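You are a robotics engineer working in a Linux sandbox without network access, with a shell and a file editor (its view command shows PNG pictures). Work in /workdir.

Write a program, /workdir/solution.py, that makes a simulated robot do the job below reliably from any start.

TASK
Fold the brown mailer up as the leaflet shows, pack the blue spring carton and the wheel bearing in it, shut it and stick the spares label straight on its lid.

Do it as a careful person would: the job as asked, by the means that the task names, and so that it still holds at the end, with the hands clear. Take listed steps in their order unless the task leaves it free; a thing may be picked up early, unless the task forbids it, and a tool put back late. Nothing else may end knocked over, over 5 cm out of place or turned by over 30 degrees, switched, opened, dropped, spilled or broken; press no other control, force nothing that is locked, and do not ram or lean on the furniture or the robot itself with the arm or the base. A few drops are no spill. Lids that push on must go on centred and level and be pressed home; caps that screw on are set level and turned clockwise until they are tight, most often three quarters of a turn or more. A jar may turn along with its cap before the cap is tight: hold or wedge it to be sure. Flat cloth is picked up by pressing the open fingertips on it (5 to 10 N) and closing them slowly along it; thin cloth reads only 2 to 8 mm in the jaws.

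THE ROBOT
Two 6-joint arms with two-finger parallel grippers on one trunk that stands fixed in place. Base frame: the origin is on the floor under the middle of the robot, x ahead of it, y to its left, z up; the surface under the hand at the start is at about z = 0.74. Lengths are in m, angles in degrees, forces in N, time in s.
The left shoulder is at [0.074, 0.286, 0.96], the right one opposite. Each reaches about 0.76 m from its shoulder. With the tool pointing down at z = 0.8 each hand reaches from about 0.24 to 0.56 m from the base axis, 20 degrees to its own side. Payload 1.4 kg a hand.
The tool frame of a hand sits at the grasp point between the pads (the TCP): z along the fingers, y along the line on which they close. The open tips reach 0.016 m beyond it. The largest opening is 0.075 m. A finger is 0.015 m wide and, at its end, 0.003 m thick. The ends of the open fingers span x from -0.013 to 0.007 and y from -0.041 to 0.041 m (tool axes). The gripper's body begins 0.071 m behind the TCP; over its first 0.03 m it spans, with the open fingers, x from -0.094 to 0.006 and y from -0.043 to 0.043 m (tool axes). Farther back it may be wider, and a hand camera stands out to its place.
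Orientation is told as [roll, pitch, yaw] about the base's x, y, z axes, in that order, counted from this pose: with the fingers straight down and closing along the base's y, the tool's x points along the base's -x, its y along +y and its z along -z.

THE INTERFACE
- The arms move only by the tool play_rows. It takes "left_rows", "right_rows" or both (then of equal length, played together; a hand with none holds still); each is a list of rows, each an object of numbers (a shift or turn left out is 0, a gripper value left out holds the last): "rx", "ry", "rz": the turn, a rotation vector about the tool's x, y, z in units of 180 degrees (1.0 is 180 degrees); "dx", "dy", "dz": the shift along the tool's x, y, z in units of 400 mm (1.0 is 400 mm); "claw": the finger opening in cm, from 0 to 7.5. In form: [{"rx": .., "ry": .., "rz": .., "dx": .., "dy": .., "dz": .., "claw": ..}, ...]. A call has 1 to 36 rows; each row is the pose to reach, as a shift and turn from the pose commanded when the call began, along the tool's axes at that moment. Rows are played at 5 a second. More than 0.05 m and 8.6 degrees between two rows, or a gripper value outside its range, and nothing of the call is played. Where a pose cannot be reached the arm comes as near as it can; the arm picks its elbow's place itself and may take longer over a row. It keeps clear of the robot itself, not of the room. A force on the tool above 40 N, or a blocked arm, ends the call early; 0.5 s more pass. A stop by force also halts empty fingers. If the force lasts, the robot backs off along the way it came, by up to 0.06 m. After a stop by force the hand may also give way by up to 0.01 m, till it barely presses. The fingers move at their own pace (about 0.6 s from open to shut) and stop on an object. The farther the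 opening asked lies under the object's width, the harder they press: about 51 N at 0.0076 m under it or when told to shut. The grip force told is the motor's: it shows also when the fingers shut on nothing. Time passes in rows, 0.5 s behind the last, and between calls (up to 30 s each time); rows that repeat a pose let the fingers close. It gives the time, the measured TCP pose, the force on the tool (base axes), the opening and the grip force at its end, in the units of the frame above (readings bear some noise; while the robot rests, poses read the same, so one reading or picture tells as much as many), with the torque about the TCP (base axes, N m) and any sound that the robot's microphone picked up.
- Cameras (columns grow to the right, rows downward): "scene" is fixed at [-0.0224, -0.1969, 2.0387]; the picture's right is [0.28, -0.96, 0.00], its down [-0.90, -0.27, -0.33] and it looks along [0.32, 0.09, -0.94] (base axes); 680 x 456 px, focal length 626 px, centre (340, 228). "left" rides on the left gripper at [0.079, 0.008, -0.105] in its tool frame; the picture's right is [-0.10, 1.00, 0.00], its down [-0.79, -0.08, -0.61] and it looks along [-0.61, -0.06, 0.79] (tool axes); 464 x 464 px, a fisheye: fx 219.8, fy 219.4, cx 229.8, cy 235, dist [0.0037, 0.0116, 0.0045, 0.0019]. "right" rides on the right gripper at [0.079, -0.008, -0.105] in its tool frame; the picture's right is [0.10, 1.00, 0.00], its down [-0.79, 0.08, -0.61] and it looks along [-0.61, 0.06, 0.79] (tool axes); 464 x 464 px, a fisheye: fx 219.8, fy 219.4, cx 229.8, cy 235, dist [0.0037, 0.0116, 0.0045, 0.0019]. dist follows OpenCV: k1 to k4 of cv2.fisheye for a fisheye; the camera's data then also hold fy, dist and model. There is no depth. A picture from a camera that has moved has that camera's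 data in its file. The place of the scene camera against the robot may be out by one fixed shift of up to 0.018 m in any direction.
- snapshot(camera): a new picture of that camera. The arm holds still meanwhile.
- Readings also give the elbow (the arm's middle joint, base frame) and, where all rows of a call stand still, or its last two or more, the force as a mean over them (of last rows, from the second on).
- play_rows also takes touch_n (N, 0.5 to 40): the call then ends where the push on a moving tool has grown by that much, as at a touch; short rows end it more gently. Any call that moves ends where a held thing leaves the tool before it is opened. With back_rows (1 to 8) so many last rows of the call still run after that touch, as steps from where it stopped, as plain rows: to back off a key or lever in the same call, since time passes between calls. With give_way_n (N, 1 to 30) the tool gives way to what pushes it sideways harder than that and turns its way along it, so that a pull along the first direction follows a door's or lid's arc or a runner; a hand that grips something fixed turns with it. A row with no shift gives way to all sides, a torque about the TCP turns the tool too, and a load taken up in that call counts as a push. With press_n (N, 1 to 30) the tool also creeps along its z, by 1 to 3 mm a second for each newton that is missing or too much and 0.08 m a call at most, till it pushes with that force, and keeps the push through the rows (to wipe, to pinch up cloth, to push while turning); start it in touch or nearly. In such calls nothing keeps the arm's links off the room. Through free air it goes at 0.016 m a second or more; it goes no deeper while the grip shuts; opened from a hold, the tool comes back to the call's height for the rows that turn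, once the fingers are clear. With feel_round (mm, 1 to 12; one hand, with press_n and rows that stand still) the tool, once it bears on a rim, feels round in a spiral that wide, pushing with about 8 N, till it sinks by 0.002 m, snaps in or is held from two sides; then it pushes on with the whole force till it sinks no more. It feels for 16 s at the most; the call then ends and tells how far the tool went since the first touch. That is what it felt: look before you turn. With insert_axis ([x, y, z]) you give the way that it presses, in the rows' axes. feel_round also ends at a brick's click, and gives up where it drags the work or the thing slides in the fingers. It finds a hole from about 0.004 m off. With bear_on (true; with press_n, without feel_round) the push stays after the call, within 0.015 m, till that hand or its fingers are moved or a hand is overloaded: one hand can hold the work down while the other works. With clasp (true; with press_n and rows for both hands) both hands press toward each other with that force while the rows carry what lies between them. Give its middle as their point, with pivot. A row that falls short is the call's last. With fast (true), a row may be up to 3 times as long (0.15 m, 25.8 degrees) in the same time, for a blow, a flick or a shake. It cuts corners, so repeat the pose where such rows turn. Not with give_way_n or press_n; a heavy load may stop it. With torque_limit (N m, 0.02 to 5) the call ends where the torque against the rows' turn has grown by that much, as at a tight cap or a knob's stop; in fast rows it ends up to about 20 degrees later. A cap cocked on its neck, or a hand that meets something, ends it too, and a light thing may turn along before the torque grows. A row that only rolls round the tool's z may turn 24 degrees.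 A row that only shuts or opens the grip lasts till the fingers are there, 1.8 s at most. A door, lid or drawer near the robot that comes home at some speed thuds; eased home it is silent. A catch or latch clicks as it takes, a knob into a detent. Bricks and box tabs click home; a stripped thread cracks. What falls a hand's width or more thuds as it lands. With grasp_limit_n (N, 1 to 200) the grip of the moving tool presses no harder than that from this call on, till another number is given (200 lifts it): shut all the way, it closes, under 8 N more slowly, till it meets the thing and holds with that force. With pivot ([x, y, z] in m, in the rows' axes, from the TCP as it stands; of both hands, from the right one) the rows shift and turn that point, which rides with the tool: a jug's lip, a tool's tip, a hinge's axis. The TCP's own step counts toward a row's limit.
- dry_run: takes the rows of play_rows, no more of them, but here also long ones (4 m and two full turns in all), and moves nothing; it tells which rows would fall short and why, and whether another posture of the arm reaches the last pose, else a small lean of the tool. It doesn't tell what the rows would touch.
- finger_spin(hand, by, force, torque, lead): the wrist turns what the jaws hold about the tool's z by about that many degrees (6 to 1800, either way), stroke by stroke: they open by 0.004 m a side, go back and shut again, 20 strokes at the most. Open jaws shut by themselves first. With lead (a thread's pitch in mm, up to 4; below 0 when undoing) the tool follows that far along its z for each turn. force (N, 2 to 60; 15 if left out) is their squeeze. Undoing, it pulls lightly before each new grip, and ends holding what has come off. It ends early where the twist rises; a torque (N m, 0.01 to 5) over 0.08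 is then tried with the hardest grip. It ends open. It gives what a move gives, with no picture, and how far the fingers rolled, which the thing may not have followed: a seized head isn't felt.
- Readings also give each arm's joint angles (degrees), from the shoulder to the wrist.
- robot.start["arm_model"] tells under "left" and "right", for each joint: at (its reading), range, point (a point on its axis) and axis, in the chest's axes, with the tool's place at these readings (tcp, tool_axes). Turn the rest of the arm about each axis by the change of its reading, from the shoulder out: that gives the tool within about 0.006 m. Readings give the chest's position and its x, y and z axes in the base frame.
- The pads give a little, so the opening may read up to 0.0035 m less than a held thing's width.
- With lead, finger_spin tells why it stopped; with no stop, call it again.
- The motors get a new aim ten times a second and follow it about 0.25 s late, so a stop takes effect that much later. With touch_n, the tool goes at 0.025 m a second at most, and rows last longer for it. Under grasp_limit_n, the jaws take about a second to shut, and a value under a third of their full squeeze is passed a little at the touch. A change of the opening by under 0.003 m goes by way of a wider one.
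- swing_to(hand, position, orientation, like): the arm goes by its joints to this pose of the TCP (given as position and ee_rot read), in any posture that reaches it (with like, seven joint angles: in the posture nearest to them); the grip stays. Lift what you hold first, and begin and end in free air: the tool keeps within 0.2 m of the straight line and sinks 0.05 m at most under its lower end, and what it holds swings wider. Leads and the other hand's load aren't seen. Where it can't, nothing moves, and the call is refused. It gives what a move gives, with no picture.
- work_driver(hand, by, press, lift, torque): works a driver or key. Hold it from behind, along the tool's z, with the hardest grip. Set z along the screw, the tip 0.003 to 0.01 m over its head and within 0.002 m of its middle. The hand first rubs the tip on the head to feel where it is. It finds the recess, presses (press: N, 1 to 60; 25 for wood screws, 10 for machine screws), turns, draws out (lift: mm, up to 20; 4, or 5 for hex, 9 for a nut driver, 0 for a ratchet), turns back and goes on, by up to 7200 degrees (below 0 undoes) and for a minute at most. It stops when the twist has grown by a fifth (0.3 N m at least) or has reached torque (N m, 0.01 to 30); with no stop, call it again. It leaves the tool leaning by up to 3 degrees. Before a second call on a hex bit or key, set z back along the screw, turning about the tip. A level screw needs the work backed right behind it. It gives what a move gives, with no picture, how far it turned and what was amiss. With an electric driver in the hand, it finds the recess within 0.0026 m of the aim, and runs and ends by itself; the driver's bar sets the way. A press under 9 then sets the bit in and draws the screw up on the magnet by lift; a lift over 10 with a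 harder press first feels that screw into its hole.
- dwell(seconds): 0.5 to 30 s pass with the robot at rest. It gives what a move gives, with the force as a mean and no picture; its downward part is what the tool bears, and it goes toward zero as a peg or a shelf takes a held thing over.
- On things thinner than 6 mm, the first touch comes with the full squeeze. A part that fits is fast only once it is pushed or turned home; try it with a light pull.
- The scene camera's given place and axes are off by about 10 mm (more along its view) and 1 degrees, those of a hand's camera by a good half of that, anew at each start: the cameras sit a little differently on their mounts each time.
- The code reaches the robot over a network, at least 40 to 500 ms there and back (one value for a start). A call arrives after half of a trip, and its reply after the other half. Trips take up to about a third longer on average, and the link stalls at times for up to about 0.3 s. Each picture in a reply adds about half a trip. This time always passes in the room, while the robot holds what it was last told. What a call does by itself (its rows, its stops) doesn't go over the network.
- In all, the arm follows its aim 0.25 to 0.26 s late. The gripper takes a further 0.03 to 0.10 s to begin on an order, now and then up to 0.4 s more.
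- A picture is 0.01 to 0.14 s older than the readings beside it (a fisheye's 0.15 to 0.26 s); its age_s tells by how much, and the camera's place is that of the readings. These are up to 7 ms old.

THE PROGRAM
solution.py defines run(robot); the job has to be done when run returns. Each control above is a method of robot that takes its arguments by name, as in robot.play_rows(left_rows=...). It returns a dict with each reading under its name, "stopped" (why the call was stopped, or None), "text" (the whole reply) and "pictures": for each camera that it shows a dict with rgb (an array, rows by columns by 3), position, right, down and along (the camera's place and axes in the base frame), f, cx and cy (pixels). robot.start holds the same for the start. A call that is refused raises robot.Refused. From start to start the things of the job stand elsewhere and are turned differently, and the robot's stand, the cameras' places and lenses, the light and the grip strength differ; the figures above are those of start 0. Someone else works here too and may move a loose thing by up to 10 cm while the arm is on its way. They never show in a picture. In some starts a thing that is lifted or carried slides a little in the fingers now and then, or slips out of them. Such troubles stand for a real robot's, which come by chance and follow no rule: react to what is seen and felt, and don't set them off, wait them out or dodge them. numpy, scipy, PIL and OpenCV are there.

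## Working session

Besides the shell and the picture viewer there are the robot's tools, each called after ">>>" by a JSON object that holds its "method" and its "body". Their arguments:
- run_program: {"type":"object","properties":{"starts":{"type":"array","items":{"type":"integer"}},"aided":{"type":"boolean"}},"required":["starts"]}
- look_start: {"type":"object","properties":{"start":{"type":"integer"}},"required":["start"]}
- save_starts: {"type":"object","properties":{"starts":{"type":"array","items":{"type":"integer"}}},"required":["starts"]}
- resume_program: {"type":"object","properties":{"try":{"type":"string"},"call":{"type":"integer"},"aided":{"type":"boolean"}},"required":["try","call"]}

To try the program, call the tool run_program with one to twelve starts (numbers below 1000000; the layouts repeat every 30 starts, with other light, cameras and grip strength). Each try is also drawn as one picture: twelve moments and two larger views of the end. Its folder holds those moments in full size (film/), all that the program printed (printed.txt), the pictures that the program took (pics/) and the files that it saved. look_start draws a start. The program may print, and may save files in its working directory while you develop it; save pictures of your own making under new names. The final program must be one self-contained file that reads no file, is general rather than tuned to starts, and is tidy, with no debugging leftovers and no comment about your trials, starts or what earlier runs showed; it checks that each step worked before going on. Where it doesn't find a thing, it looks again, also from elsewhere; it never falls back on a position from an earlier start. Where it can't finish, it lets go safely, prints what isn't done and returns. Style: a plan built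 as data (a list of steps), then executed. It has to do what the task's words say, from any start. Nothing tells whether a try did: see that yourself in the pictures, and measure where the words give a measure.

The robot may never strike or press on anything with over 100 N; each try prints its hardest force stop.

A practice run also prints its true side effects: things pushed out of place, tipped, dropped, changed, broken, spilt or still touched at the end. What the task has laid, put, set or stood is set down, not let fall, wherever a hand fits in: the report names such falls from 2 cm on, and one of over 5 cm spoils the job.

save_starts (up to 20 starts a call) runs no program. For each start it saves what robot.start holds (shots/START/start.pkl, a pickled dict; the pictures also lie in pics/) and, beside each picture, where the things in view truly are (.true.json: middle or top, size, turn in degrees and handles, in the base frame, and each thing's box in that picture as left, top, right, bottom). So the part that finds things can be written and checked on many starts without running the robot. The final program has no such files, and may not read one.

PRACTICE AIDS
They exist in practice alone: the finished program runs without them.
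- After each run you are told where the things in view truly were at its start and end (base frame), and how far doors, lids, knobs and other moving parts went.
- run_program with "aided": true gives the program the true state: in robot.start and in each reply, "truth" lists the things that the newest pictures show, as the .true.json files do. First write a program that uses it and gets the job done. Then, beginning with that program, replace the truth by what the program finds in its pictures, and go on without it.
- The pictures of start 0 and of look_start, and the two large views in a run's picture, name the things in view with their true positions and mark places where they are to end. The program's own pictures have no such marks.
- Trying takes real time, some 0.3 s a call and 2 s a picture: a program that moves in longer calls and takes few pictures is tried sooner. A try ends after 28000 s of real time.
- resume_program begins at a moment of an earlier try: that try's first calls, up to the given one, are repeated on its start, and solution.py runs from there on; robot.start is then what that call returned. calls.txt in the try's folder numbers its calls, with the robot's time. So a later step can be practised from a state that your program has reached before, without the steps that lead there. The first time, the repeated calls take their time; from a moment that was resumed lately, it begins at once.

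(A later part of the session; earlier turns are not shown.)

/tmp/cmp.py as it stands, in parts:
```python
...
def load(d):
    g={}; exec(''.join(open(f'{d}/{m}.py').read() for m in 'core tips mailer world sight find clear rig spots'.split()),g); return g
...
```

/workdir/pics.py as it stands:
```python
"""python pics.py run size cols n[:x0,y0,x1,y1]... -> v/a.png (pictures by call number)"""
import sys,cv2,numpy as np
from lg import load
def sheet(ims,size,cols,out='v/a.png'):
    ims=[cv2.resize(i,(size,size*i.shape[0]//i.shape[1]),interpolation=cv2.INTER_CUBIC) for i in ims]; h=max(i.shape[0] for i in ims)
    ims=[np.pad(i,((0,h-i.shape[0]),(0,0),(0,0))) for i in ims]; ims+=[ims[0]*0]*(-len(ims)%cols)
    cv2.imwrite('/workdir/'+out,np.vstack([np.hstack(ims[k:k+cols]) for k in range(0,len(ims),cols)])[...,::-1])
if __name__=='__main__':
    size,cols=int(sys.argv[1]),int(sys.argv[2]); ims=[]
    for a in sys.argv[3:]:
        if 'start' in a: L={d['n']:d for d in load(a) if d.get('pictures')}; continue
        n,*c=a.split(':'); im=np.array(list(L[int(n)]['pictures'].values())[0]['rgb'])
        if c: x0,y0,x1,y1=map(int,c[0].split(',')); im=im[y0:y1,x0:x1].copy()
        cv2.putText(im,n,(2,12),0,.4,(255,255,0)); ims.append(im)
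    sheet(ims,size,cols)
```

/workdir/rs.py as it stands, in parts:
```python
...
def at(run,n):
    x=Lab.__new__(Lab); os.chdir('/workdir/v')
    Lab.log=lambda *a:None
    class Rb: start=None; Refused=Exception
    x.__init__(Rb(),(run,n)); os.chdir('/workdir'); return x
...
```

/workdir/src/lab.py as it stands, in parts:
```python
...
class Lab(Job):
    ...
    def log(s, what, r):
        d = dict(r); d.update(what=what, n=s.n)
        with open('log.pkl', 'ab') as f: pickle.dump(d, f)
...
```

```bash
cd /workdir && cat src/rig.py && cat v/t74.py && cat v/t72.py && cat rs.py
```

```text
# ---------------------------------------------------------- moving the hands

class Spot:
    """Where a hand is to be, what it pushes with there, how far it is open, and how the mailer then is."""

    def __init__(self, pose, point=(0, 0, TIP), force=(0, 0, 0), claw=None, box=None, folds=None, touch=()):
        self.pose, self.point, self.force = pose, np.asarray(point, float), np.asarray(force, float)
        self.claw, self.box, self.folds, self.touch = claw, box, folds or {}, touch


PARKING_SWINGS = {"left": (40,), "right": (40, 60, 75, 90, 110)}
WORK_AREA = np.array(list(product(np.linspace(0.28, 0.58, 7), np.linspace(-0.2, 0.3, 11), (TABLE, TABLE + 0.06))))


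def other(side):
    return SIDES[1 - SIDES.index(side)]


def parking(side, swing=40):
    """A hand's pose high up beside the work, the arm being swung out by this angle."""
    sign = -SIGN[side]
    return frame(turn(UP, sign * swing), (0.074, sign * 0.286, 0.96)) @ frame(attitude(0, -15), (0.333, 0, 0))


class Rig:
    """The two arms and the cameras, commanded in true places."""

    def __init__(self, robot):
        self.robot, self.reply = robot, robot.start
        self.world = World(robot.start)
        self.aim = {s: self.joints(s) for s in SIDES}
        self.things, self.clicks, self.lid_rest = {}, 0, 0.0
        self.whites = {camera: np.full(3, 255.0) for camera in robot.start["pictures"]}
        self.holder = self.held_box = self.load = self.station = self.label = None
        self.finished, self.places = set(), {}
        self.parks = {side: self.parking_place(side, robot.start["pictures"]["scene"]) for side in SIDES}

    def parking_place(self, side, picture):
        """Where a hand can wait without its arm hiding the work from the scene camera."""
        def shade(pose):
            centres, radii = self.whole_arm(side, arm_balls(chain, chain.solve(pose), pose, 0.075), 0.01)
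            misses = np.linalg.norm(np.cross(rays[:, None], centres - eye), axis=-1) / np.linalg.norm(rays, axis=1)[:, None]
            return max((misses < radii).any(1).mean(), 0.05)

        chain, eye = self.world.chains[side], np.array(picture["position"])
        rays = WORK_AREA - eye
        return min((parking(side, swing) for swing in PARKING_SWINGS[side]), key=shade)

    def whole_arm(self, side, centres, spare):
        """An arm's balls together with those of its upper arm, and their radii."""
        upper = np.linspace(centres[-1], self.world.chains[side].points[1], 7)
        return np.vstack([centres, upper]), np.r_[RADII + spare, np.full(7, 0.055)]

    def joints(self, side):
        return self.world.chains[side].solve(tool_reading(self.reply, side))

    def tool(self, side):
        return self.world.true_tool(side, self.joints(side))

    def gap(self, side):
        return self.reply[side + "_finger_gap"]

    def squeeze(self, side):
        return self.reply[side + "_gripper_force"]

    def command(self, side, spot, q=None):
        """Joint aims that put the hand on the spot, leaning into the spot's force."""
        q = self.world.readings_for(side, spot.pose) if q is None else q
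        wrench = np.r_[spot.force, np.cross(spot.pose[:3, :3] @ spot.point, spot.force)]
        return q + np.degrees(self.world.chains[side].jacobian(q)[1].T @ wrench / STIFFNESS)

    def balls(self, side, q=None, gap=None, aim=None):
        """An arm's balls where they truly are, and where the robot's own guard takes them to be."""
        chain, gap = self.world.chains[side], self.gap(side) if gap is None else gap
        q, aim = (self.joints(side), self.aim[side]) if q is None else (q, q if aim is None else aim)
        return arm_balls(chain, q, self.world.true_tool(side, q), gap), arm_balls(chain, aim, chain.forward(aim), gap)

    def room(self, balls, mate, panels, touch=None):
        """The least distance from an arm to anything else, and to what.

        At work (touch names the panels that the fingers may meet) the table and the fingers need less of it.
        """
        centres = balls[0]
        card, table = BLANK.distances(panels, centres) - RADII, centres[:, 2] - RADII - TABLE
        if touch is not None:
            lying = panels[:, 2, 2] > 0.995
            card += 0.012 * (lying[:, None] | IS_FINGER)
            card[np.outer(lying | [name in touch for name in BLANK.names], IS_FINGER)] = 1.0
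            table = table[~IS_FINGER] + 0.012
        gaps = dict(zip(BLANK.names, card.min(1)), table=table.min(), trunk=min((trunk_distance(c) - RADII)[:-4].min() for c in balls))
        gaps.update({b.name: (b.distance(centres) - RADII + 0.012 * IS_FINGER * (b.name in (touch or ()))).min()
                     for b in self.things.values()})
        if mate is not None:
            gaps["other arm"] = min((cdist(own, others) - radii[:, None] - radii).min()
                                    for own, others, radii in zip(balls, mate, (RADII + 0.002, WIDE_RADII)))
        return min((gap, name) for name, gap in gaps.items())

    def reach(self, side, spot):
        """How well the joints allow a spot, a degree counting as 2 mm, and what limits it."""
        chain, q = self.world.chains[side], self.world.readings_for(side, spot.pose)
        aim = self.command(side, spot, q) if spot.force.any() else q
        slack = np.minimum(chain.slack(q), chain.slack(aim)) - (0, 0, 12, 0, 10, 0)
        stretch = min(chain.spare(q), chain.spare(aim)) - 0.007
        return min((slack.min() * 0.002, f"joint {slack.argmin() + 1}"), (stretch, "full stretch")), q, aim

    def margin(self, side, spots, mate=None, least=-1.0):
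        """How well a hand can work at these spots (m of room), and what limits it; gives up below least."""
        worst, gap, chain, postures = (1.0, ""), 0.03, self.world.chains[side], []
        for spot in spots:
            limit, q, aim = self.reach(side, spot)
            worst = min(worst, limit)
            postures.append((q, aim))
            if worst[0] < least:
                return worst
        for spot, (q, aim) in zip(spots, postures):
            gap = gap if spot.claw is None else spot.claw
            panels = self.world.supposing(spot.box, spot.folds)
            worst = min(worst, self.room(self.balls(side, q, gap, aim), mate, panels, spot.touch),
                        ((0.115 - apart(chain.forward(q), chain.forward(aim))[0]) / 2, "softness"))
            if worst[0] < least:
                break
        return worst

    def rows(self, side, aims, step, swing, by_joints=False):
        """Rows through joint aims (each with its opening), at most step (m) and swing (degrees) apart."""
        chain, q = self.world.chains[side], self.world.chains[side].within(self.aim[side], 1)
        out = [(chain.forward(q), None)] if chain.slack(self.aim[side]).min() < 0.5 else []
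        for goal, claw in aims:
            goal = chain.within(goal, 1)
            pose, end = chain.forward(q), chain.forward(goal)
            count = max(1, int(np.ceil(max(np.divide(apart(pose, end), (step, swing))))))
            while True:
                shares = np.arange(1, count + 1) / count
                poses = [chain.forward(q + s * (goal - q)) if by_joints else blend(pose, end, s) for s in shares]
                if all(d < min(0.049, 1.2 * step) and a < 8.4 for d, a in map(apart, [pose] + poses, poses)):
                    break
                count += 1
            out += [(p, claw) for p in poses]
            q = goal
        return out

    def play(self, paths, rest=1, **options):
        """Play rows for one hand or both; tells whether all of them were reached."""
        count = max(map(len, paths.values())) + rest
        paths = {s: rows + rows[-1:] * (count - len(rows)) for s, rows in paths.items()}
        for first in range(0, count, 36):
            call = {}
            for side, rows in paths.items():
                call[side + "_rows"] = []
                for pose, claw in rows[first:first + 36]:
                    change = inverse(self.world.chains[side].forward(self.aim[side])) @ pose
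                    values = (*change[:3, 3] / 0.4, *rotvec(change[:3, :3]) / np.pi)
                    row = dict(zip(("dx", "dy", "dz", "rx", "ry", "rz"), map(float, values)))
                    call[side + "_rows"].append(row if claw is None else {**row, "claw": float(claw) * 100})
            aims = {s: self.world.chains[s].solve(rows[first:first + 36][-1][0]) for s, rows in paths.items()}
            if not self.heed(self.robot.play_rows(**call, **options), aims):
                return False
        return True

    def heed(self, reply, aims):
        """Take in a reply. A stop makes both hands forget their aims, so the one that stood still gets its own back."""
        still = {s: q for s, q in self.aim.items() if s not in aims}
        short = [s for s in SIDES if reply["stopped"] or any(k.startswith(s + " hand out of reach") for k in reply)]
        self.reply, self.clicks = reply, self.clicks + reply.get("heard", "").count("click")
        self.aim.update({**aims, **{s: self.joints(s) for s in short}})
        if reply["stopped"] and len(still) == 1 and self.holder and self.holder.side in still:
            self.play({s: self.rows(s, [(q, None)], 0.02, 5) for s, q in still.items()}, 0)
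        return not short

    def dwell(self, seconds):
        self.heed(self.robot.dwell(seconds=seconds), {})

    def path(self, side, spots, step=0.03, swing=7.0):
        return self.rows(side, [(self.command(side, s), s.claw) for s in spots], step, swing)

    def move(self, side, spots, step=0.03, swing=7.0, rest=1, **options):
        return self.play({side: self.path(side, spots, step, swing)}, rest, **options)

    def trace(self, side, spots, lead=(0, 0, 0)):
        """Go through spots one by one, aiming ahead by a lead that grows with how far the hand falls short."""
        for spot in spots:
            ahead = copy(spot)
            ahead.pose = frame(None, lead) @ spot.pose
            self.move(side, [ahead], 0.006, 3, 2)
            lead = np.clip(lead + 0.6 * (carry(spot.pose, spot.point) - carry(self.tool(side), spot.point)), -0.01, 0.01)
        return lead

    def route(self, side, goal, gap, clear):
        """Joint postures that lead a hand through free air to the goal, or None."""
        chain, start = self.world.chains[side], self.joints(side)
        mate, panels = self.balls(other(side)), self.world.panels()

        def room(q):
            return self.room(self.balls(side, q, gap), mate, panels)[0]

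        ends = [(chain.forward(q), room(q)) for q in (start, goal)]

        def free(a, b):
            for share in np.linspace(0, 1, int(np.abs(b - a).max() / 3) + 2)[1:]:
                q = a + share * (b - a)
                need = min(clear, *(r - 0.002 + 0.25 * apart(pose, chain.forward(q))[0] for pose, r in ends))
                if room(q) < need:
                    return False
            return True

        def lifted(q, lift, draw, aside=0.0):
            pose = chain.forward(q)
            q = chain.solve(frame(None, (0, -SIGN[side] * aside, lift) - draw * pose[:3, 2]) @ pose)
            return chain.within(q, 4)

        if free(start, goal):
            return [goal]
        ways = [*product((0.0, 0.04, 0.09, 0.16, 0.24), (0.0, 0.05, 0.11)), (0.0, 0.0, 0.1), (0.04, 0.0, 0.1)]
        outs = [q for q in (lifted(start, *w) for w in ways) if free(start, q)]
        ins = [q for q in (lifted(goal, *w) for w in ways) if free(q, goal)]
        home = chain.solve(parking(side))
        for via in ([], [lifted((start + home) / 2, 0.1, 0)], [home]):
            for legs in sorted(([a, *via, b] for a in outs for b in ins),
                               key=lambda legs: np.abs(np.diff([start, *legs, goal], axis=0)).sum())[:60]:
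                if all(map(free, legs, legs[1:])):
                    return legs + [goal]
        return None

    def travel(self, side, spot, rest=2, **options):
        """Take a hand to a spot through free air."""
        gap = max(self.gap(side), spot.claw or 0)
        for clear in (0.03, 0.014, 0.005):
            legs = self.route(side, self.command(side, spot), gap, clear)
            if legs:
                return self.play({side: self.rows(side, [(q, spot.claw) for q in legs], 0.04, 8.0, True)}, rest, **options)
        return False

    def shoot(self, camera):
        shot = Shot(self.robot.snapshot(camera=camera)["pictures"][camera], camera, self.world)
        self.world.arrive(shot)
        return self.prepare(shot)

    def prepare(self, shot):
        """Give a picture its true place and its white, and rule out the arms in it."""
        shot.pose = self.world.camera(shot)
        for side in SIDES:
            shot.hide(*self.whole_arm(side, self.balls(side)[0], 0.001 if side == shot.camera else 0.01))
        if self.whites[shot.camera].max() > 240:
            self.whites[shot.camera] = min(self.whites[shot.camera], shot.table_colour(), key=np.sum)
        shot.balance(self.whites[shot.camera])
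        return shot
import sys; sys.path.insert(0,'/workdir')
from rs import *
from copy import deepcopy
for run,ns in (('069_start32',(453,455,472,481,503)),):
  L={r['n']:r for r in load(run) if r.get('pictures')}
  for n in ns:
    o=[]
    for off in (0,6,-6,12):
        x=at(run,n-1); x.note=lambda *a:None; x.truth={t['name']:t for t in L[n]['truth']}
        sh=Shot(L[n]['pictures']['right'],'right',x.world); x.world.arrive(sh); x.prepare(sh)
        l0=x.world.fold('lid')
        x.expect({'lid':l0+off},4); x.expect({'tuck flap':x.touched_flap()[1]},5); p=x.lid_state()
        f=follow_edges(x.world,sh); x.world.absorb(f.x,f.cov)
        o.append('[%.0f %.0f] n%d s%.2f u%.0f -> %+.0f %+.0f'%(p[1],p[2],f.count,f.share,f.surprise,x.world.fold('lid')-x.ang('lid'),x.world.fold('tuck flap')-x.ang('tuck flap')))
    print(n,'true %.0f %.0f'%(x.ang('lid'),x.ang('tuck flap')),*o,sep=' | ')
import sys,glob,re; sys.path.insert(0,'/workdir')
from rs import *
import pickle
out=[]
for d in sorted(glob.glob('runs/06[49]_start*')+glob.glob('runs/072_start*')):
    if not os.path.isdir(d): continue
    run=d[5:]; t=open(d+'/notes.txt').read().splitlines()
    k=[i for i,l in enumerate(t) if 'press the label down' in l and 'Not done' not in l]
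    if not k or 'label true' not in t[-1]: continue
    seen=[i for i,l in enumerate(t[:k[0]]) if 'label seen' in l][-1]
    m=[l.split() for l in t[seen:k[0]] if re.match(r'\d+ look [lr]',l)]
    if not m: continue
    ns=int(t[seen].split()[0]); n=int(m[0][0]); L={r['n']:r for r in load(run) if r.get('pictures')}
    row=dict(run=run,true=[float(v) for v in re.findall(r'-?\d+\.?\d*',t[-1].split('true')[1])])
    for key,nn in (('s',ns),('m',n)):
        x=at(run,nn); cam,pic=list(L[nn]['pictures'].items())[0]
        sh=x.prepare(Shot(pic,cam,x.world)); row[key]=(sh,x.label_goal())
    o=[]
    for key in 'sm':
        sh,goal=row[key]
        for y0 in (0,15,25):
            lk=Looks("pale", [(corners(LABEL), 0), (corners((0.06, 0.045-y0/1000, 0), (0, 0.0225+y0/2000, 0)), 1)], 0.0622, 25, 0.002)
            f=locate(sh,lk,goal,0.025); e=inverse(goal)@f.pose
            o.append('%3.0f %3.0f %5.1f a%2.0f|'%(e[0,3]*1000-row['true'][0],e[1,3]*1000-row['true'][1],heading(e)-row['true'][3],f.agreement*99))
    print('%-13s'%run,'%3.0f %3.0f %5.1f ||'%tuple(np.array(row['true'])[[0,1,3]]),*o,flush=True)
"""Restore the rig at a call of a run: x=at(run,n)"""
from env import *
exec(compile(open('/workdir/src/lab.py').read().split('def run(')[0],'lab','exec'))
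def at(run,n):
    x=Lab.__new__(Lab); os.chdir('/workdir/v')
    Lab.log=lambda *a:None
    class Rb: start=None; Refused=Exception
    x.__init__(Rb(),(run,n)); os.chdir('/workdir'); return x
def near(x,side,k=4):
    c,r=x.balls(side)[0],RADII; d=BLANK.distances(x.world.panels(),c)-r; b=inverse(x.world.box())
    for i in np.argsort(d.min(1))[:k]:
        j=d[i].argmin(); loc=HAND_CENTRES[j]*1000 if j<len(HAND_CENTRES) else 'arm%d'%j
        print('  ',BLANK.names[i],'%.0f'%(d[i,j]*1000),'ball',loc,'at',(carry(b,c[j])*1000).round())
```

```bash
cd /workdir && cat src/moves.py && cat src/lab.py
```

```text
# ------------------------------------------------------------- working the card

SURPRISE = 45.0


class Fail(Exception):
    """A step can't be done."""


def need(thing, trouble):
    if thing is None:
        raise Fail(trouble)
    return thing


class Hands(Rig):
    """The moves that the steps of the job are made of."""

    def choose(self, options, judge, enough=0.025, least=0.002):
        """The first option with room enough, else the one with the most; None if none has any."""
        best, most = None, (least, "none")
        for option in options:
            room = judge(option, most[0])
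            if room[0] > most[0]:
                best, most = option, room
            if room[0] >= enough:
                break
        self.chosen = most
        return best

    @staticmethod
    def worst(least, *tests):
        """The least room of several tests, taken in turn till one falls below least."""
        out = (1.0, "")
        for test in tests:
            out = min(out, test())
            if out[0] < least:
                break
        return out

    @contextmanager
    def without(self, *names):
        """Leave these things out of account for a while."""
        things = self.things
        self.things = {name: thing for name, thing in things.items() if name not in names}
        try:
            yield
        finally:
            self.things = things

    def balls_at(self, side, spot, gap=0.003):
        return self.balls(side, self.world.readings_for(side, spot.pose), spot.claw or gap, self.command(side, spot))

    def fits(self, boxes, folds=None):
        """The least distance of the mailer, at these places, from the other things."""
        rims = np.vstack([BLANK.rim(self.world.supposing(box, folds or {}))[::2] for box in boxes])
        return min([(trunk_distance(rims).min(), "trunk")] + [(b.distance(rims).min(), b.name) for b in self.things.values()])

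    def on_table(self, points):
        """How far points lie inside the table's near and left edges."""
        return ((points - self.things["wall"].pose[:3, 3])[..., :2] * (1, -1)).min(-1)

    def pick_up_way(self, box, name, sides, enough=0.025, least=0.002):
        """The stance in which a hand can pick up a flat flap, if there is one."""
        def judge(stance, least):
            spots = Site(box, stance).pick_up_path()
            tip = Site(box, stance).spot(LENGTH[name] + 6, 0).pose[:3, 3]
            return min(self.margin(stance.side, spots, None, least), (2 * self.on_table(tip), "table's edge"))

        alongs = (35, -35, 60, -60) if name == "front wall" else (0,)
        return self.choose(self.stances(name, (-15, -25, -5), alongs, sides), judge, enough, least)

    def site(self, stance):
        return Site(self.world.box(), stance)

    def stances(self, name, pitches, alongs=(0,), sides=SIDES):
        return [Stance(s, name, f, p, a) for p, a, s, f in product(pitches, alongs, sides, (1, -1))]

    def look(self, camera, touching=False):
        """Take a picture and fit the mailer and the arm to it; unless a hand is on it, the mailer may be far from where it was."""
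        shot = self.shoot(camera)
        self.fit(shot, touching)
        return shot

    def fit(self, shot, touching=False):
        world = self.world
        fit = follow_edges(world, shot)
        if fit.share < 0.93 or fit.surprise > SURPRISE:
            fits = [fit, follow_edges(world.loosened(0.002, 1, 5), shot), follow_edges(world.loosened(0.003, 1, 2, shot.camera), shot)]
            if (fit.share < 0.8 or fit.surprise > SURPRISE) and not (touching or self.holder):
                x = world.moved(locate(shot, mailer_looks(world), world.box(), 0.13, 40, 2).pose)
                fits += [follow_edges(w, shot, x, 10) for w in (world, world.loosened(0.05, 15, 2))]
            fit = max(fits, key=lambda f: (f.count > 25) * f.share - f.surprise / SURPRISE / 10)
        shot.fit, shot.found = fit, fit.count > 25 and fit.share > 0.68
        if shot.found:
            world.absorb(fit.x, fit.cov)
            shot.pose = world.camera(shot)
        return shot.found

    def inspect(self, camera, *names):
        """Look at the mailer, and take these panels to stand at other angles where that suits the picture clearly better."""
        shot = self.look(camera)

        def gain(shape):
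            change = (silhouette(shot, self.world.supposing(None, shape)) - outline) * shot.card
            return change.sum() - 0.5 * np.abs(change).sum()

        for name in names:
            outline = silhouette(shot, self.world.panels())
            best = max((s for s in shapes(name) if any(abs(s[n] - self.world.fold(n)) > 10 for n in s)), key=gain)
            if gain(best) > (25 if camera == "scene" else 150):
                self.expect(best, 8)
                self.fit(shot)
        return shot

    def expect(self, folds, spread):
        for name, angle in folds.items():
            self.world.put_fold(name, angle, spread)

    def go(self, side, spot, rest=2):
        """Travel to a spot; a hand that doesn't get away is first drawn back, then lifted."""
        for up, back in ((0, 0), (10, 40), (60, 0)):
            if up and self.tool(side)[2, 3] < TABLE + 0.19:
                self.move(side, [self.shifted(side, up, back)], 0.02)
            if self.travel(side, spot, rest):
                return
        raise Fail(f"the {side} hand can't get to its place")

    def arrive(self, side, place, thing=None):
        """Go to a spot that is given against the mailer or another thing, and see from there that it hasn't moved."""
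        spot = place()
        self.go(side, spot)
        if thing is None:
            self.find_mailer(side)
        elif not self.see(thing, self.look(side)):
            self.search(thing)
            self.go(side, spot)
        if np.greater(apart(place().pose, spot.pose), (0.028, 15)).any() or apart(self.tool(side), spot.pose)[0] > 0.045:
            raise Fail(f"the {thing or 'mailer'} has moved")

    def is_parked(self, side):
        return apart(self.tool(side), self.parks[side])[0] < 0.05

    def park(self, side):
        if not self.is_parked(side):
            self.go(side, Spot(self.parks[side]), 0)

    def shifted(self, side, up=0.0, back=0.0, claw=None):
        """The hand's present pose, raised and drawn back along its fingers (mm)."""
        tool = self.tool(side)
        return Spot(frame(None, (up * UP - back * tool[:3, 2]) / 1000) @ tool, claw=None if claw is None else claw / 1000)

    def insist(self, side, spots, *args, **options):
        """A move through which the card may spring from between the fingers, which stops a call."""
        for spot in spots:
            self.move(side, [spot], *args, **options) or self.move(side, [spot], *args, **options)

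    def holds_card(self, side):
        return 0.001 < self.gap(side) < 0.005

    def holds_wall(self, side):
        return 0.005 < self.gap(side) < 0.012

    def prise(self, stance, first, last):
        """Pinch a flat flap's edge against a finger pressed on its crease, and tilt it up a little; tells whether the edge was caught."""
        side, caught = stance.side, False
        self.arrive(side, lambda: self.site(stance).prising(14, first, 74, claw=74))
        site = self.site(stance)
        if self.move(side, [site.prising(0, first, 74), site.prising(0, first, 74, 21)], 0.006, 2.5):
            self.move(side, [site.prising(0, first, 70, 21, 0)], rest=4, grasp_limit_n=16)
            for angle in (8, last):
                if self.gap(side) > 0.04 and self.squeeze(side) > 3:
                    caught = angle == last
                    self.move(side, [site.prising(0, angle, self.gap(side) * 1000, 22.5 - 0.19 * angle)], 0.012, 5, 0)
        self.move(side, [self.shifted(side, 3, 0, 74), self.shifted(side, 3, 12), self.shifted(side, 10, 30)], 0.015, 4)
        self.world.loosen_box(0.004, 1.5)
        self.expect({stance.name: max(5.0 * caught, self.world.fold(stance.name))}, 4)
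        return caught

    def scoop(self, stance):
        """Slide the lower finger under a prised flap's edge, shut, and turn the flap up."""
        side = stance.side
        self.arrive(side, lambda: self.site(stance).scooping(-14, 14))
        self.move(side, [self.site(stance).scooping(-8, 4.5)], 0.004, 2.5)
        self.look(side)
        site, radius = self.site(stance), LENGTH[stance.name] - 11
        self.move(side, [site.scooping(8, 4, 1), site.scooping(14, 4.5, 1)], 0.004, 2.5)
        self.move(side, [site.spot(radius * 0.83, radius * 0.6, SCOOP_LEAN, claw=0)], rest=4, grasp_limit_n=200)
        if self.holds_card(side):
            self.move(side, [site.on(a, radius, 4) for a in steps(LOWEST, 72, 10)], 0.015)
            self.expect({stance.name: 30}, 8)
        self.move(side, [site.on(42, radius, 1), site.on(42, radius, claw=36), site.on(42, 75)], 0.015)
        self.world.loosen_box(0.008, 2.5)

    def grasp(self, stance):
        """Take a raised flap deep between the fingers."""
        side = stance.side
        self.arrive(side, lambda: self.site(stance).on(max(LOWEST, self.world.fold(stance.name)), 74, claw=SCOOP_GAP, folds={}))
        site, angle = self.site(stance), max(LOWEST, self.world.fold(stance.name))
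        self.move(side, [site.on(angle, 70, folds={}), site.on(angle, folds={})], 0.012)
        self.move(side, [site.on(angle, claw=0)], rest=4, grasp_limit_n=200)
        if not self.holds_card(side):
            raise Fail(f"the {side} hand missed the {stance.name}")
        self.holder, self.held_box = stance, site.box
        return site, angle

    def bend(self, site, first, last, press=4.0):
        return self.move(site.stance.side, [site.on(a, press=press) for a in steps(first, last, 10)], 0.015, rest=2)

    def release(self, site, angle):
        self.move(site.stance.side, [site.on(angle, DEEP + 2, claw=36), site.on(angle, 76)], 0.012)
        self.holder = None

    def handle_now(self, stance, lowest, back=0.0, claw=None):
        """The spot that takes the tuck flap where it stands on the lid, the fingers being turned up at least so far."""
        wall, lid, flap = map(self.world.fold, ("back wall", "lid", "tuck flap"))
        return handle(self.world.box(), stance, wall, lag=max(flap, lowest - wall - lid), lid=lid, back=back, claw=claw, flap=flap)

    def seize(self, stance, lowest):
        """Take the tuck flap on the lifted lid."""
        side = stance.side
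        self.arrive(side, lambda: self.handle_now(stance, lowest, 55, 50))
        self.move(side, [self.handle_now(stance, lowest, 45), self.handle_now(stance, lowest)], 0.012)
        self.move(side, [self.handle_now(stance, lowest, claw=0)], rest=4, grasp_limit_n=200)
        if not self.holds_card(side):
            self.expect({"tuck flap": 33}, 12)
            raise Fail(f"the {side} hand missed the tuck flap")
        self.holder, self.held_box = stance, self.world.box()

    def take_handle(self, stance):
        """Take the tuck flap and hold the back wall upright by it."""
        self.seize(stance, 105)
        first = self.handle_now(stance, 105)
        first.force = -5 * UP
        self.move(stance.side, [first], rest=1)
        self.world.loosen_box(0.006, 1.5)

    def take_wall(self, stance):
        """Take the mailer by a finished side wall."""
        side = stance.side
        self.arrive(side, lambda: astride(self.world.box(), stance, 58, claw=40))
        box = self.world.box()
        self.move(side, [astride(box, stance, 50), astride(box, stance)], 0.012)
        self.move(side, [astride(box, stance, claw=0)], rest=7, grasp_limit_n=20)
        if not self.holds_wall(side):
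            raise Fail(f"the {side} hand missed the side wall")
        self.holder, self.held_box = stance, box
        self.world.loosen_box(0.002, 1)

    def hold(self, stance):
        """See to it that the mailer is held down by this hand and panel."""
        if self.holder and self.holder[:2] != stance[:2]:
            self.let_go()
        if not self.holder:
            self.park(other(stance.side))
            {"tuck flap": self.take_handle, "front wall": self.grasp}.get(stance.name, self.take_wall)(stance)
            self.steady()

    def steady(self):
        """Press the held mailer down, see where it has come to lie, and bring its wall upright there."""
        self.hold_down()
        self.find_mailer()
        slid = carry(inverse(self.held_box), self.world.box()[:3, 3])[1]
        if abs(slid) > 0.002 and self.holder.name == "tuck flap":
            self.held_box = self.held_box @ frame(None, (0, slid, 0))
            self.hold_down()

    def hold_down(self, press=6.0, wall=UPRIGHT):
        self.move(self.holder.side, [holding(self.held_box, self.holder, press, wall)], 0.012, 5, 2)
        if self.holder.name == "tuck flap":
            self.expect({"back wall": wall - 3, "lid": 3, "tuck flap": self.holder.lag}, 3)
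        if press:
            self.check_hold()

    def check_hold(self):
        if self.gap(self.holder.side) < 0.001:
            raise Fail("the mailer has slipped from the fingers")

    def let_go(self):
        if not self.holder:
            return
        side, stance = self.holder.side, self.holder
        self.hold_down(0)
        if stance.name == "front wall":
            self.release(Site(self.held_box, stance), UPRIGHT)
        elif stance.name != "tuck flap":
            self.move(side, [astride(self.held_box, stance, 2, claw=36), astride(self.held_box, stance, 58)], 0.012)
        else:
            self.move(side, [handle(self.held_box, stance, claw=56, back=3), handle(self.held_box, stance, back=55)], 0.012)
            self.expect({"back wall": 84, "lid": 2}, 4)
            self.expect({"tuck flap": stance.lag - 7}, 8)
            self.world.loosen_box(0.006, 2)
        self.holder = None
        self.world.loosen_box(0.002, 1)

    def back_off(self, side):
        """Open a hand that holds the mailer, draw it out of whatever it is in, and park it."""
        if not self.is_parked(side):
            if self.gap(side) > 0.001 and self.squeeze(side) > 2:
                self.insist(side, [self.shifted(side), self.shifted(side, claw=min(self.gap(side) * 1000 + 25, 74))], 0.012, rest=3)
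            self.insist(side, [self.shifted(side, 8, 45)], 0.015, grasp_limit_n=200)
            self.park(side)

    def shift_box(self, goal):
        """The holding hand slides the mailer to another place."""
        motion = goal @ inverse(self.world.box())
        if np.greater(apart(goal, self.world.box()), (0.008, 3)).any():
            start, self.held_box = self.held_box, motion @ self.held_box
            way = [raised(blend(start, self.held_box, s), 2) for s in np.linspace(0, 1, 5)]
            self.move(self.holder.side, [holding(b, self.holder) for b in way + [self.held_box]], 0.015, 5)
            self.world.put_box(*goal[:2, 3], heading(goal), 0.007, 3)
            self.steady()

    def sweep_path(self, box, name, stick, last, folds=None):
        return [sweeping(self.world, box, name, stick, a, 26 * (a == 0), folds=folds) for a in steps(0, last, 42)]

    def sweep(self, side, name, stick, last, push, seconds=0):
        """Push an ear or a wing round with the shut fingers, far enough and long enough for it to stay square."""
        def spot(angle, off=0.0, force=0.0):
            return sweeping(self.world, self.world.box(), name, stick, angle, off, force)

        self.arrive(side, lambda: spot(self.world.fold(name), 26))
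        first = self.world.fold(name)
        self.move(side, [spot(first, 16), spot(first, 2)], 0.012)
        self.move(side, [spot(a, 0, push) for a in steps(first, 120, 12)], 0.012, 5, 0)
        self.move(side, [spot(a, 0, push) for a in steps(120, last, 12)[1:]], 0.012, 5, 0 if seconds else 12)
        if seconds:
            self.trace(side, [spot(last, 0, push)] * 3)
            self.dwell(seconds)
        self.move(side, [spot(a) for a in steps(last, 80, 14)] + [spot(80, 8)], 0.02, rest=0)
        self.move(side, [self.shifted(side, 30, 25)], 0.02)
        self.expect({name: settled(last) + 0.4 * seconds}, 5)
        self.world.loosen_box(0.003, 1.5)
        self.inspect(side, name)


import os, pickle, re, sys
START = int(re.search(r'start(\d+)', os.getcwd()).group(1)) if re.search(r'start(\d+)', os.getcwd()) else 0
V = START // 30
L, R = SIDES
TOE = (0.005, 0, TIP)
def cs(a): return np.cos(np.radians(a)), np.sin(np.radians(a))
def brief(o):
    if hasattr(o, 'shape'): return '(%.2f %.2f %.0f)' % (*o[:2, 3], heading(o)) if o.shape == (4, 4) else o
    return '(' + ' '.join(str(brief(k)) for k in o) + ')' if isinstance(o, tuple) else o
class Spy:
    def __init__(s, robot, lab): s.r, s.lab, s.start, s.Refused = robot, lab, robot.start, robot.Refused
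    def __getattr__(s, name):
        def call(**kw):
            s.lab.save(); r = getattr(s.r, name)(**kw); s.lab.n += 1
            if name != 'dry_run': s.lab.log(name, r)
            if 'truth' in r: s.lab.truth = {t['name']: t for t in r['truth']}
            return r
        return call
class Lab(Job):
    def __init__(s, robot, resume=None):
        s.n = s.clicks = 0; s.truth = {}; s.held = set(); s.feed = False; s.strict = 0
        if resume:
            run, n = resume; d = '/workdir/runs/%s/' % run; f = open(d + 'states.pkl', 'rb'); s.first = pickle.load(open(d + 'log.pkl', 'rb'))
            while True:
                d = pickle.load(f)
                if d['n'] == n: break
            s.world = World(s.first); s.world.__dict__.update({k: d[k] for k in ('x', 'cov', 'last_seen')})
            s.holder = d.get('holder') and Stance(*d['holder']); s.held_box = d.get('held_box'); s.aim, s.n, s.reply = d['aim'], d['n'], d['reply']; s.things = {k: Block(k, v[0]) for k, v in d['things'].items()}; s.parks = {k: s.parking_place(k, s.first['pictures']['scene']) for k in SIDES}; s.__dict__.update({'finished': set(), 'places': {}, 'station': None, **d.get('more', {})}); s.load = d.get('load') and Load(*d['load']); s.label = d.get('label') and Stance(*d['label']); s.whites = {k: s.__dict__.get('whites', {}).get(k, np.full(3, 255.0)) for k in (*SIDES, 'scene')}
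            s.truth = {t['name']: t for t in s.reply.get('truth', [])}; s.world.locked = {n for k in SIDES if k in s.finished for n in side_panels(k) + ['front wall']}
        else:
            super().__init__(robot); s.first = robot.start
            s.truth = {t['name']: t for t in robot.start.get('truth', [])}
        s.robot = Spy(robot, s); s.log('start', s.first)
    def save(s):
        w = s.world
        with open('states.pkl', 'ab') as f: pickle.dump(dict(more={k: v for k, v in s.__dict__.items() if k in ('whites', 'station', 'finished', 'places', 'clicks', 'stage')}, load=s.load and tuple(s.load), label=s.label and tuple(s.label), holder=s.holder and tuple(s.holder), held_box=s.held_box, x=w.x, cov=w.cov, last_seen=w.last_seen, aim=s.aim, n=s.n, reply={k: v for k, v in s.reply.items() if k != 'pictures'}, things={k: (b.pose, b.size) for k, b in s.things.items()}), f)
        s.saved = 1
    def log(s, what, r):
        d = dict(r); d.update(what=what, n=s.n)
        with open('log.pkl', 'ab') as f: pickle.dump(d, f)
    def note(s, *a):
        with open('notes.txt', 'a') as f: print(' '.join(' '.join(map(str, (s.n, *a))).split()).replace('[ ', '['), file=f)
    def ang(s, name):
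        t = s.truth.get('brown mailer ' + name)
        return t['now'] if t else s.world.fold(name)
    def true_box(s):
        m = s.truth.get('brown mailer')
        if not m: return None
        A, B = [0j], [complex(*m['centre'][:2])]
        for n, p in (('front wall', (0, -56.5)), ('back wall', (0, 56.5)), ('left outer wall', (-93.3, 0)), ('right outer wall', (93.3, 0))):
            t = s.truth.get('brown mailer ' + n)
            if t: A.append(complex(*p) / 1000); B.append(complex(*t['pivot'][:2]))
        A, B = np.array(A), np.array(B); z = ((B - B.mean()) * np.conj(A - A.mean())).sum() + 0.008 * np.exp(1j * np.radians(m['yaw'])); z /= abs(z); o = B.mean() - z * A.mean()
        return o.real, o.imag, np.degrees(np.angle(z))
    def take_truth(s, force=False):
        w = s.world; b = s.true_box()
        for n in BLANK.names[1:]:
            if 'brown mailer ' + n in s.truth: w.put_fold(n, s.ang(n), 0.3)
        if b and (force or np.hypot(*(w.x[PART['box']][:2] - b[:2])) > 0.002 or abs(wrap(w.x[PART['box']][5] - b[2])) > 1): w.put_box(*b, 0.001, 0.4)
        for k, n in (('carton', 'blue spring carton'), ('bearing', 'wheel bearing')):
            if n in s.truth and k not in s.held: t = s.truth[n]; s.things[k] = Block(k, frame(turn(UP, t['yaw']), t['centre']))
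    def heed(s, r, aims):
        for k in r:
            if 'reach' in k or 'stopped ' in k: s.note('!!', k[:10], r[k][:60])
        if r['stopped']: s.why = r['stopped']
        return super().heed(r, aims)
    def play(s, paths, rest=1, tag=None, **kw):
        s.why = s.why if sys._getframe(1).f_code.co_name == 'heed' else ''; ok = super().play(paths, rest, **kw)
        f = sys._getframe(1)
        while f.f_code.co_name in ('move', 'slow', 'both', 'insist'): f = f.f_back
        if f.f_code.co_name != 'travel': tag = tag or f.f_code.co_name[:7]
        if s.feed: s.take_truth()
        if tag or not ok: s.state(tag, list(paths))
        if not ok and s.strict > 1 and 'held thing' not in s.why: raise Fail('short')
        return ok
    def move(s, side, spots, *a, **kw):
        m = s.margin(side, spots, s.balls(other(side)))
        if m[0] < 0.001: s.note('TIGHT', side[0], '%.0f' % (m[0] * 1000), m[1], sys._getframe(1).f_code.co_name)
        if m[0] < -0.004 and ('joint' in m[1] or 'stretch' in m[1]) and s.strict: raise Fail('reach')
        return super().move(side, spots, *a, **kw)
    def choose(s, options, *a, **kw):
        o = super().choose(options, *a, **kw); f = sys._getframe(1); names = []
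        while f: names.append(f.f_code.co_name); f = f.f_back
        if 'choose' not in names and 'goals' not in names and (o is not None or names[0] != 'next_push'): s.note('chose', names[0], '' if names[0] in ('next_push', 'drag_way') else brief(o), '%.0f %s' % (s.chosen[0] * 1000, s.chosen[1]))
        return o
    def see(s, name, shot, *a):
        ok = super().see(name, shot, *a); t = s.truth.get({'carton': 'blue spring carton', 'bearing': 'wheel bearing', 'feeder': 'spares label'}.get(name))
        if ok and t: P = s.things[name].pose; s.note('see', name, shot.camera[0], ((P[:2, 3] - t['centre'][:2]) * 1000).round(), '' if name == 'bearing' else '%.0f' % ((heading(P) - t['yaw'] + 90) % 180 - 90))
        else: s.note('see', name, shot.camera[0], brief(s.things[name].pose) if ok else 'NO')
        return ok
    def bring(s, pose):
        g = s.load.grip; super().bring(pose); s.note('regrip', (1000 * (inverse(g) @ s.load.grip)[:3, 3]).round())
    def dwell(s, t): super().dwell(t); s.state('dwell')
    def state(s, tag, sides=()):
        r, o, b = s.reply, [], inverse(s.world.box())
        for side in sides:
            o.append(side[0].upper() + str((carry(b @ s.tool(side), TOE) * 1000).round(0).astype(int)) + 'g%.0f/%.0f' % (r[side + '_finger_gap'] * 1000, r[side + '_gripper_force'])
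                     + 'F' + str((b[:3, :3] @ r.get(side + '_mean force', r[side + '_contact_force'])).round(0).astype(int)))
        seen = s.__dict__.setdefault('told', {})
        for n in BLANK.names[1:]:
            a = s.ang(n)
            if abs(a - seen.get(n, 0)) > 1.4: o.append('%s=%.0f' % (''.join(w[0] for w in n.split()), a)); seen[n] = a
        t = s.true_box()
        if t and (np.abs(np.subtract(t, seen.get('box', (0, 0, 0))) * (1000, 1000, 1.5)) > 2).any(): o.append('box %.0f %.0f %.0f' % (t[0] * 1000, t[1] * 1000, t[2])); seen['box'] = t
        if s.truth.get('brown mailer', {}).get('tilt', 0) > 1: o.append('tilt%d' % s.truth['brown mailer']['tilt'])
        for k in r:
            if 'sound' in k or 'heard' in k: o.append(str(r[k])[:60])
        s.note(tag, *o)
    def shoot(s, side):
        sh = super().shoot(side)
        if s.feed: s.take_truth()
        s.before = s.world.x.copy(); return sh
    def look(s, side, *a, **k):
        sh = super().look(side, *a, **k); w = s.world; o = []
        if side in SIDES:
            d = [(inverse(w.box(v)) @ w.true_tool(side, sh.joints, v, True))[:3, 3] for v in (s.before, w.x)]; o.append(((d[1] - d[0]) * 1000).round(0).astype(int))
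        if not s.feed and s.truth:
            t = s.true_box(); v = w.x[PART['box']]
            if t: o.append('dbox %.0f %.0f %.1f' % ((v[0] - t[0]) * 1000, (v[1] - t[1]) * 1000, wrap(v[5] - t[2])))
            o += ['%s%+.0f' % (''.join(k[0] for k in n.split()), w.fold(n) - s.ang(n)) for n in BLANK.names[1:] if abs(w.fold(n) - s.ang(n)) > 3.5]
        s.note('look', side[0], sh.fit.count, '%.2f %.0f' % (sh.fit.share, sh.fit.surprise), '' if sh.found else 'LOST', *o)
        return sh
    def slow(s, side, spots, step=0.005, swing=2.5, **kw): return s.move(side, spots, step, swing, **kw)
    def both(s, a, b, step=0.03, swing=7, **kw): return s.play({L: s.path(L, a, step, swing), R: s.path(R, b, step, swing)}, **kw)
    def up(s, side, dz, claw=None, back=0):
        T = s.tool(side); return Spot(frame(None, (dz * UP - back * T[:3, 2]) / 1000) @ T, claw=None if claw is None else claw / 1000)
def force_of(x, side, point=TOE):
    ch = x.world.chains[side]; q = x.joints(side); T, J = ch.jacobian(q); tau = np.radians(x.aim[side] - q) * STIFFNESS
    A = J[:3].T + np.cross(J[3:].T, T[:3, :3] @ point); W = 1 / np.array([.4, .6, .5, .08, .06, .06])
    return (x.world.box()[:3, :3].T @ np.linalg.lstsq(A * W[:, None], tau * W, rcond=None)[0]).round(1)
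_complete = complete
def complete(x, stage):
    x.stage = PLAN.index(stage) if stage in PLAN else -1
    if x.stage >= globals().get('STOP', 99): raise SystemExit
    return _complete(x, stage)
def job(x): execute(x, PLAN[x.__dict__.get('stage', 0):])
def run(robot):
    global print
    import traceback, builtins
    x = Lab(robot, RESUME(START) if 'RESUME' in globals() else None)
    print = lambda *a, **k: builtins.print(*a, **k) if k else x.note('##', 't%.0f' % x.reply['t'], *a)
    try: job(x)
    except SystemExit: pass
    except Fail as e: x.note('FAIL', e)
    except Exception: x.note('CRASH', traceback.format_exc()[-900:])
    x.look('scene'); x.state('end'); x.note('label', x.label_truth()); x.save()
_locate = locate
def locate(shot, looks, pose, *a, **k):
    f = _locate(shot, looks, pose, *a, **k); x = sys._getframe(1).f_locals.get('self')
    if x and looks.colour == 'pale':
        o = inverse(x.label_goal()) @ f.pose; x.note('label seen', (o[:2, 3] * 1000).round(), '%.1f agree %.2f score %.2f' % (heading(o), f.agreement, f.score), x.label_truth())
    return f
def label_truth(x):
    t, b = x.truth.get('spares label'), x.true_box()
    return t and b and 'true %s %.1f' % (((carry(inverse(placed(*b)), t['centre']) - LABEL_PLACE) * 1000).round(), wrap(t['yaw'] - b[2]))
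Lab.label_truth = label_truth
def lt(x,tag):
    x.shoot(R if tag in('in','shut','pull','laid') else 'scene' if tag=='end' else L); t=x.truth.get('spares label')
    if t: x.note('  L',tag,(carry(inverse(x.world.box()),t['centre'])*1000).round(),'yaw',round(wrap(t['yaw']-heading(x.world.box())),1),{k:v for k,v in t.items() if k not in('name','box','size','centre','yaw')})
Lab.lt=lt
```

```bash
cd /workdir && grep -n "##" runs/069_start32/notes.txt | tail -30 | cut -c1-160; sed -n '/^44[0-9] /,/^47[5] /p' runs/069_start32/notes.txt | cut -c1-170 | head -70; time python v/t74.py
```

```text
271:250 ## t626 roll the right wall over the ears
296:274 ## t668 click the right wall's tabs home
297:274 ## t668 bring the left side within reach
309:286 ## t692 fold the left front ear in
317:294 ## t710 fold the left back ear in
325:302 ## t728 crease the left side
331:307 ## t742 roll the left wall over the ears
367:342 ## t809 click the left wall's tabs home
368:342 ## t809 bring the mailer to where it can be shut
375:348 ## t829 pack the carton
394:364 ## t856 pack the bearing
415:384 ## t896 see that both lie in the mailer
419:386 ## t899 fold the lid's left wing in
438:405 ## t953 bend the tuck flap
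444:411 ## t966 fold the lid's right wing in
463:431 ## t1025 shut the lid
486:455 ## t1068 Trouble while trying to shut the lid: the tuck flap doesn't follow the finger
494:462 ## t1086 shut the lid
512:481 ## t1118 Trouble while trying to shut the lid: the tuck flap doesn't follow the finger
518:486 ## t1132 shut the lid
539:503 ## t1163 Trouble while trying to shut the lid: the tuck flap doesn't follow the finger
545:508 ## t1177 shut the lid
600:558 ## t1259 take the label
613:569 ## t1281 lay the label on the lid
630:586 ## t1315 press the label down
655:610 ## t1362 see that the label sits straight
658:611 ## t1362 see that the label sits straight
661:612 ## t1362 Trouble while trying to see that the label sits straight: it didn't take
665:613 ## t1362 see that the label sits straight
668:614 ## t1362 The mailer is packed, shut and labelled.
440 trace R[1 73 200]g57/0F[-1 3 1]
441 trace R[0 50 193]g57/0F[-2 4 2] l=9 tf=59
442 trace R[0 28 179]g57/0F[-2 3 3] l=14 tf=74
443 trace R[0 3 156]g57/0F[0 2 3] bw=91 l=23 tf=84
444 look r 65 0.94 2 [0 2 0] dbox -18 2 0.6
446 look l 47 0.98 4 [-1 -3 0] dbox -16 2 0.6
447 prop_ba L[12 133 23]g74/0F[-1 -2 1]
448 trace L[10 121 12]g74/0F[0 3 -1]
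449 trace L[10 121 13]g74/0F[1 4 -2]
450 trace L[10 121 14]g74/0F[1 3 -1]
450 TIGHT l 0 left lid wing trace
451 trace L[9 121 6]g74/0F[-2 -2 11]
452 trace R[0 -14 132]g46/1F[1 -3 3] l=34 tf=87
453 look r 30 0.86 0 [1 -1 0] dbox -14 3 0.4
454 trace R[1 -25 111]g45/2F[-1 0 3] l=49 tf=89
455 look r 40 0.60 2 LOST [0 0 0] dbox -15 3 0.5 l-5 tf+8
455 ## t1068 Trouble while trying to shut the lid: the tuck flap doesn't follow the finger
456 back_of R[-3 -31 112]g45/1F[2 -3 2] l=51 tf=80
457 back_of R[-3 -31 111]g70/0F[1 -2 1] l=48 tf=75
458 back_of R[24 -32 144]g70/0F[0 0 0] l=31 tf=50
460 back_of L[-18 116 44]g74/0F[1 2 -2] l=26 box 413 30 -83
462 look s 182 0.99 2 dbox -15 2 0.4
462 see feeder s [-9. 2.] -0
462 see leaflet s (0.80 -0.00 -3)
462 ## t1086 shut the lid
463 look s 179 0.99 0 dbox -15 2 0.4
465 look r 67 0.93 2 [0 1 -1] dbox -15 2 0.4
466 trace R[0 -2 177]g66/0F[-1 2 1]
467 trace R[0 -2 177]g66/0F[0 1 0]
468 trace R[0 -2 177]g66/0F[0 -1 0]
469 trace R[0 -12 154]g66/0F[0 1 2] l=35 tf=59
470 trace R[1 -20 136]g66/0F[0 0 3] l=41 tf=68
471 trace R[2 -19 129]g66/1F[1 -3 3] tf=75
472 look r 67 0.68 0 LOST [0 0 0] dbox -15 2 0.4 tf+9
474 look l 45 0.98 1 [0 1 0] dbox -15 2 0.5 tf+9
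475 prop_ba L[11 134 21]g74/0F[0 1 1]
453 | true 34 87 | [36 88] n30 s0.86 u1 -> -0 -1 | [42 76] n28 s0.44 u4 -> +1 -11 | [30 95] n30 s0.48 u2 -> -1 +8 | [48 49] n30 s0.50 u11 -> +1 -38
455 | true 49 89 | [44 97] n37 s0.58 u2 -> -0 +5 | [50 91] n38 s0.54 u6 -> +2 +13 | [38 102] n34 s0.54 u5 -> -3 +16 | [56 81] n43 s0.62 u2 -> +2 -8
472 | true 42 75 | [40 83] n66 s0.67 u2 -> +0 +9 | [46 73] n69 s0.96 u2 -> +0 -2 | [34 91] n68 s0.63 u6 -> -0 +16 | [52 55] n65 s0.65 u6 -> +1 -20
481 | true 46 80 | [39 93] n32 s0.45 u3 -> -1 +13 | [45 86] n31 s0.47 u1 -> +0 +6 | [33 99] n33 s0.46 u9 -> -1 +19 | [51 74] n30 s0.52 u2 -> +1 -6
503 | true 44 77 | [43 82] n36 s0.51 u1 -> +1 +6 | [49 71] n39 s0.91 u2 -> +2 -2 | [37 90] n36 s0.47 u4 -> -0 +14 | [55 54] n37 s0.53 u5 -> +3 -23
real	0m4.750s
user	0m8.122s
sys	0m0.279s
```

```bash
cd /workdir && python ov.py 464 3 069_start32 455 472 481 && python - <<'E'
from rs import *
L={r['n']:r for r in load('069_start32') if r.get('pictures')}
x=at('069_start32',471); print(x.whites)
im=L[472]['pictures']['right']['rgb']
import numpy as np
w=x.whites['right']
for r in range(20,300,20): print(r,[tuple(np.log((im[r-2:r+3,c-2:c+3].reshape(-1,3).mean(0)+4)/(w+4)).round(2)) for c in (100,230,360)])
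E
```

```text
{'left': array([172.34  , 160.6998, 138.8319], dtype=float32), 'right': array([180.1009, 166.6523, 139.6979], dtype=float32), 'scene': array([164.6019, 151.8671, 127.9141], dtype=float32)}
20 [(np.float64(-0.11), np.float64(-0.13), np.float64(-0.15)), (np.float64(-0.62), np.float64(-0.85), np.float64(-1.22)), (np.float64(-0.17), np.float64(-0.17), np.float64(-0.17))]
40 [(np.float64(-0.09), np.float64(-0.09), np.float64(-0.11)), (np.float64(-1.22), np.float64(-1.44), np.float64(-1.7)), (np.float64(-0.23), np.float64(-0.23), np.float64(-0.25))]
60 [(np.float64(-0.09), np.float64(-0.1), np.float64(-0.11)), (np.float64(-0.8), np.float64(-1.05), np.float64(-1.47)), (np.float64(-1.26), np.float64(-1.28), np.float64(-1.36))]
80 [(np.float64(-0.07), np.float64(-0.08), np.float64(-0.1)), (np.float64(-0.67), np.float64(-0.92), np.float64(-1.35)), (np.float64(-0.82), np.float64(-0.9), np.float64(-1.06))]
100 [(np.float64(-0.1), np.float64(-0.1), np.float64(-0.14)), (np.float64(-0.69), np.float64(-0.94), np.float64(-1.4)), (np.float64(-0.74), np.float64(-0.85), np.float64(-0.99))]
120 [(np.float64(-0.12), np.float64(-0.13), np.float64(-0.18)), (np.float64(-0.71), np.float64(-0.96), np.float64(-1.39)), (np.float64(-0.74), np.float64(-0.84), np.float64(-1.01))]
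140 [(np.float64(-0.12), np.float64(-0.12), np.float64(-0.17)), (np.float64(-0.77), np.float64(-1.01), np.float64(-1.54)), (np.float64(-0.58), np.float64(-0.69), np.float64(-0.86))]
160 [(np.float64(-0.07), np.float64(-0.07), np.float64(-0.09)), (np.float64(-0.78), np.float64(-1.04), np.float64(-1.63)), (np.float64(-0.47), np.float64(-0.63), np.float64(-1.5))]
180 [(np.float64(-0.11), np.float64(-0.13), np.float64(-0.17)), (np.float64(-0.89), np.float64(-1.17), np.float64(-1.87)), (np.float64(-0.41), np.float64(-0.57), np.float64(-1.42))]
200 [(np.float64(-0.15), np.float64(-0.17), np.float64(-0.26)), (np.float64(-1.0), np.float64(-1.27), np.float64(-2.05)), (np.float64(-0.37), np.float64(-0.51), np.float64(-1.35))]
220 [(np.float64(-0.27), np.float64(-0.39), np.float64(-1.18)), (np.float64(-1.1), np.float64(-1.36), np.float64(-2.0)), (np.float64(-0.33), np.float64(-0.46), np.float64(-1.26))]
240 [(np.float64(-0.24), np.float64(-0.37), np.float64(-1.15)), (np.float64(-0.88), np.float64(-1.1), np.float64(-1.55)), (np.float64(-1.88), np.float64(-1.98), np.float64(-2.45))]
260 [(np.float64(-0.23), np.float64(-0.35), np.float64(-1.13)), (np.float64(-0.39), np.float64(-0.52), np.float64(-1.26)), (np.float64(-1.89), np.float64(-2.01), np.float64(-2.44))]
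280 [(np.float64(-0.23), np.float64(-0.34), np.float64(-1.12)), (np.float64(-0.33), np.float64(-0.44), np.float64(-1.16)), (np.float64(-1.11), np.float64(-1.17), np.float64(-1.42))]
```

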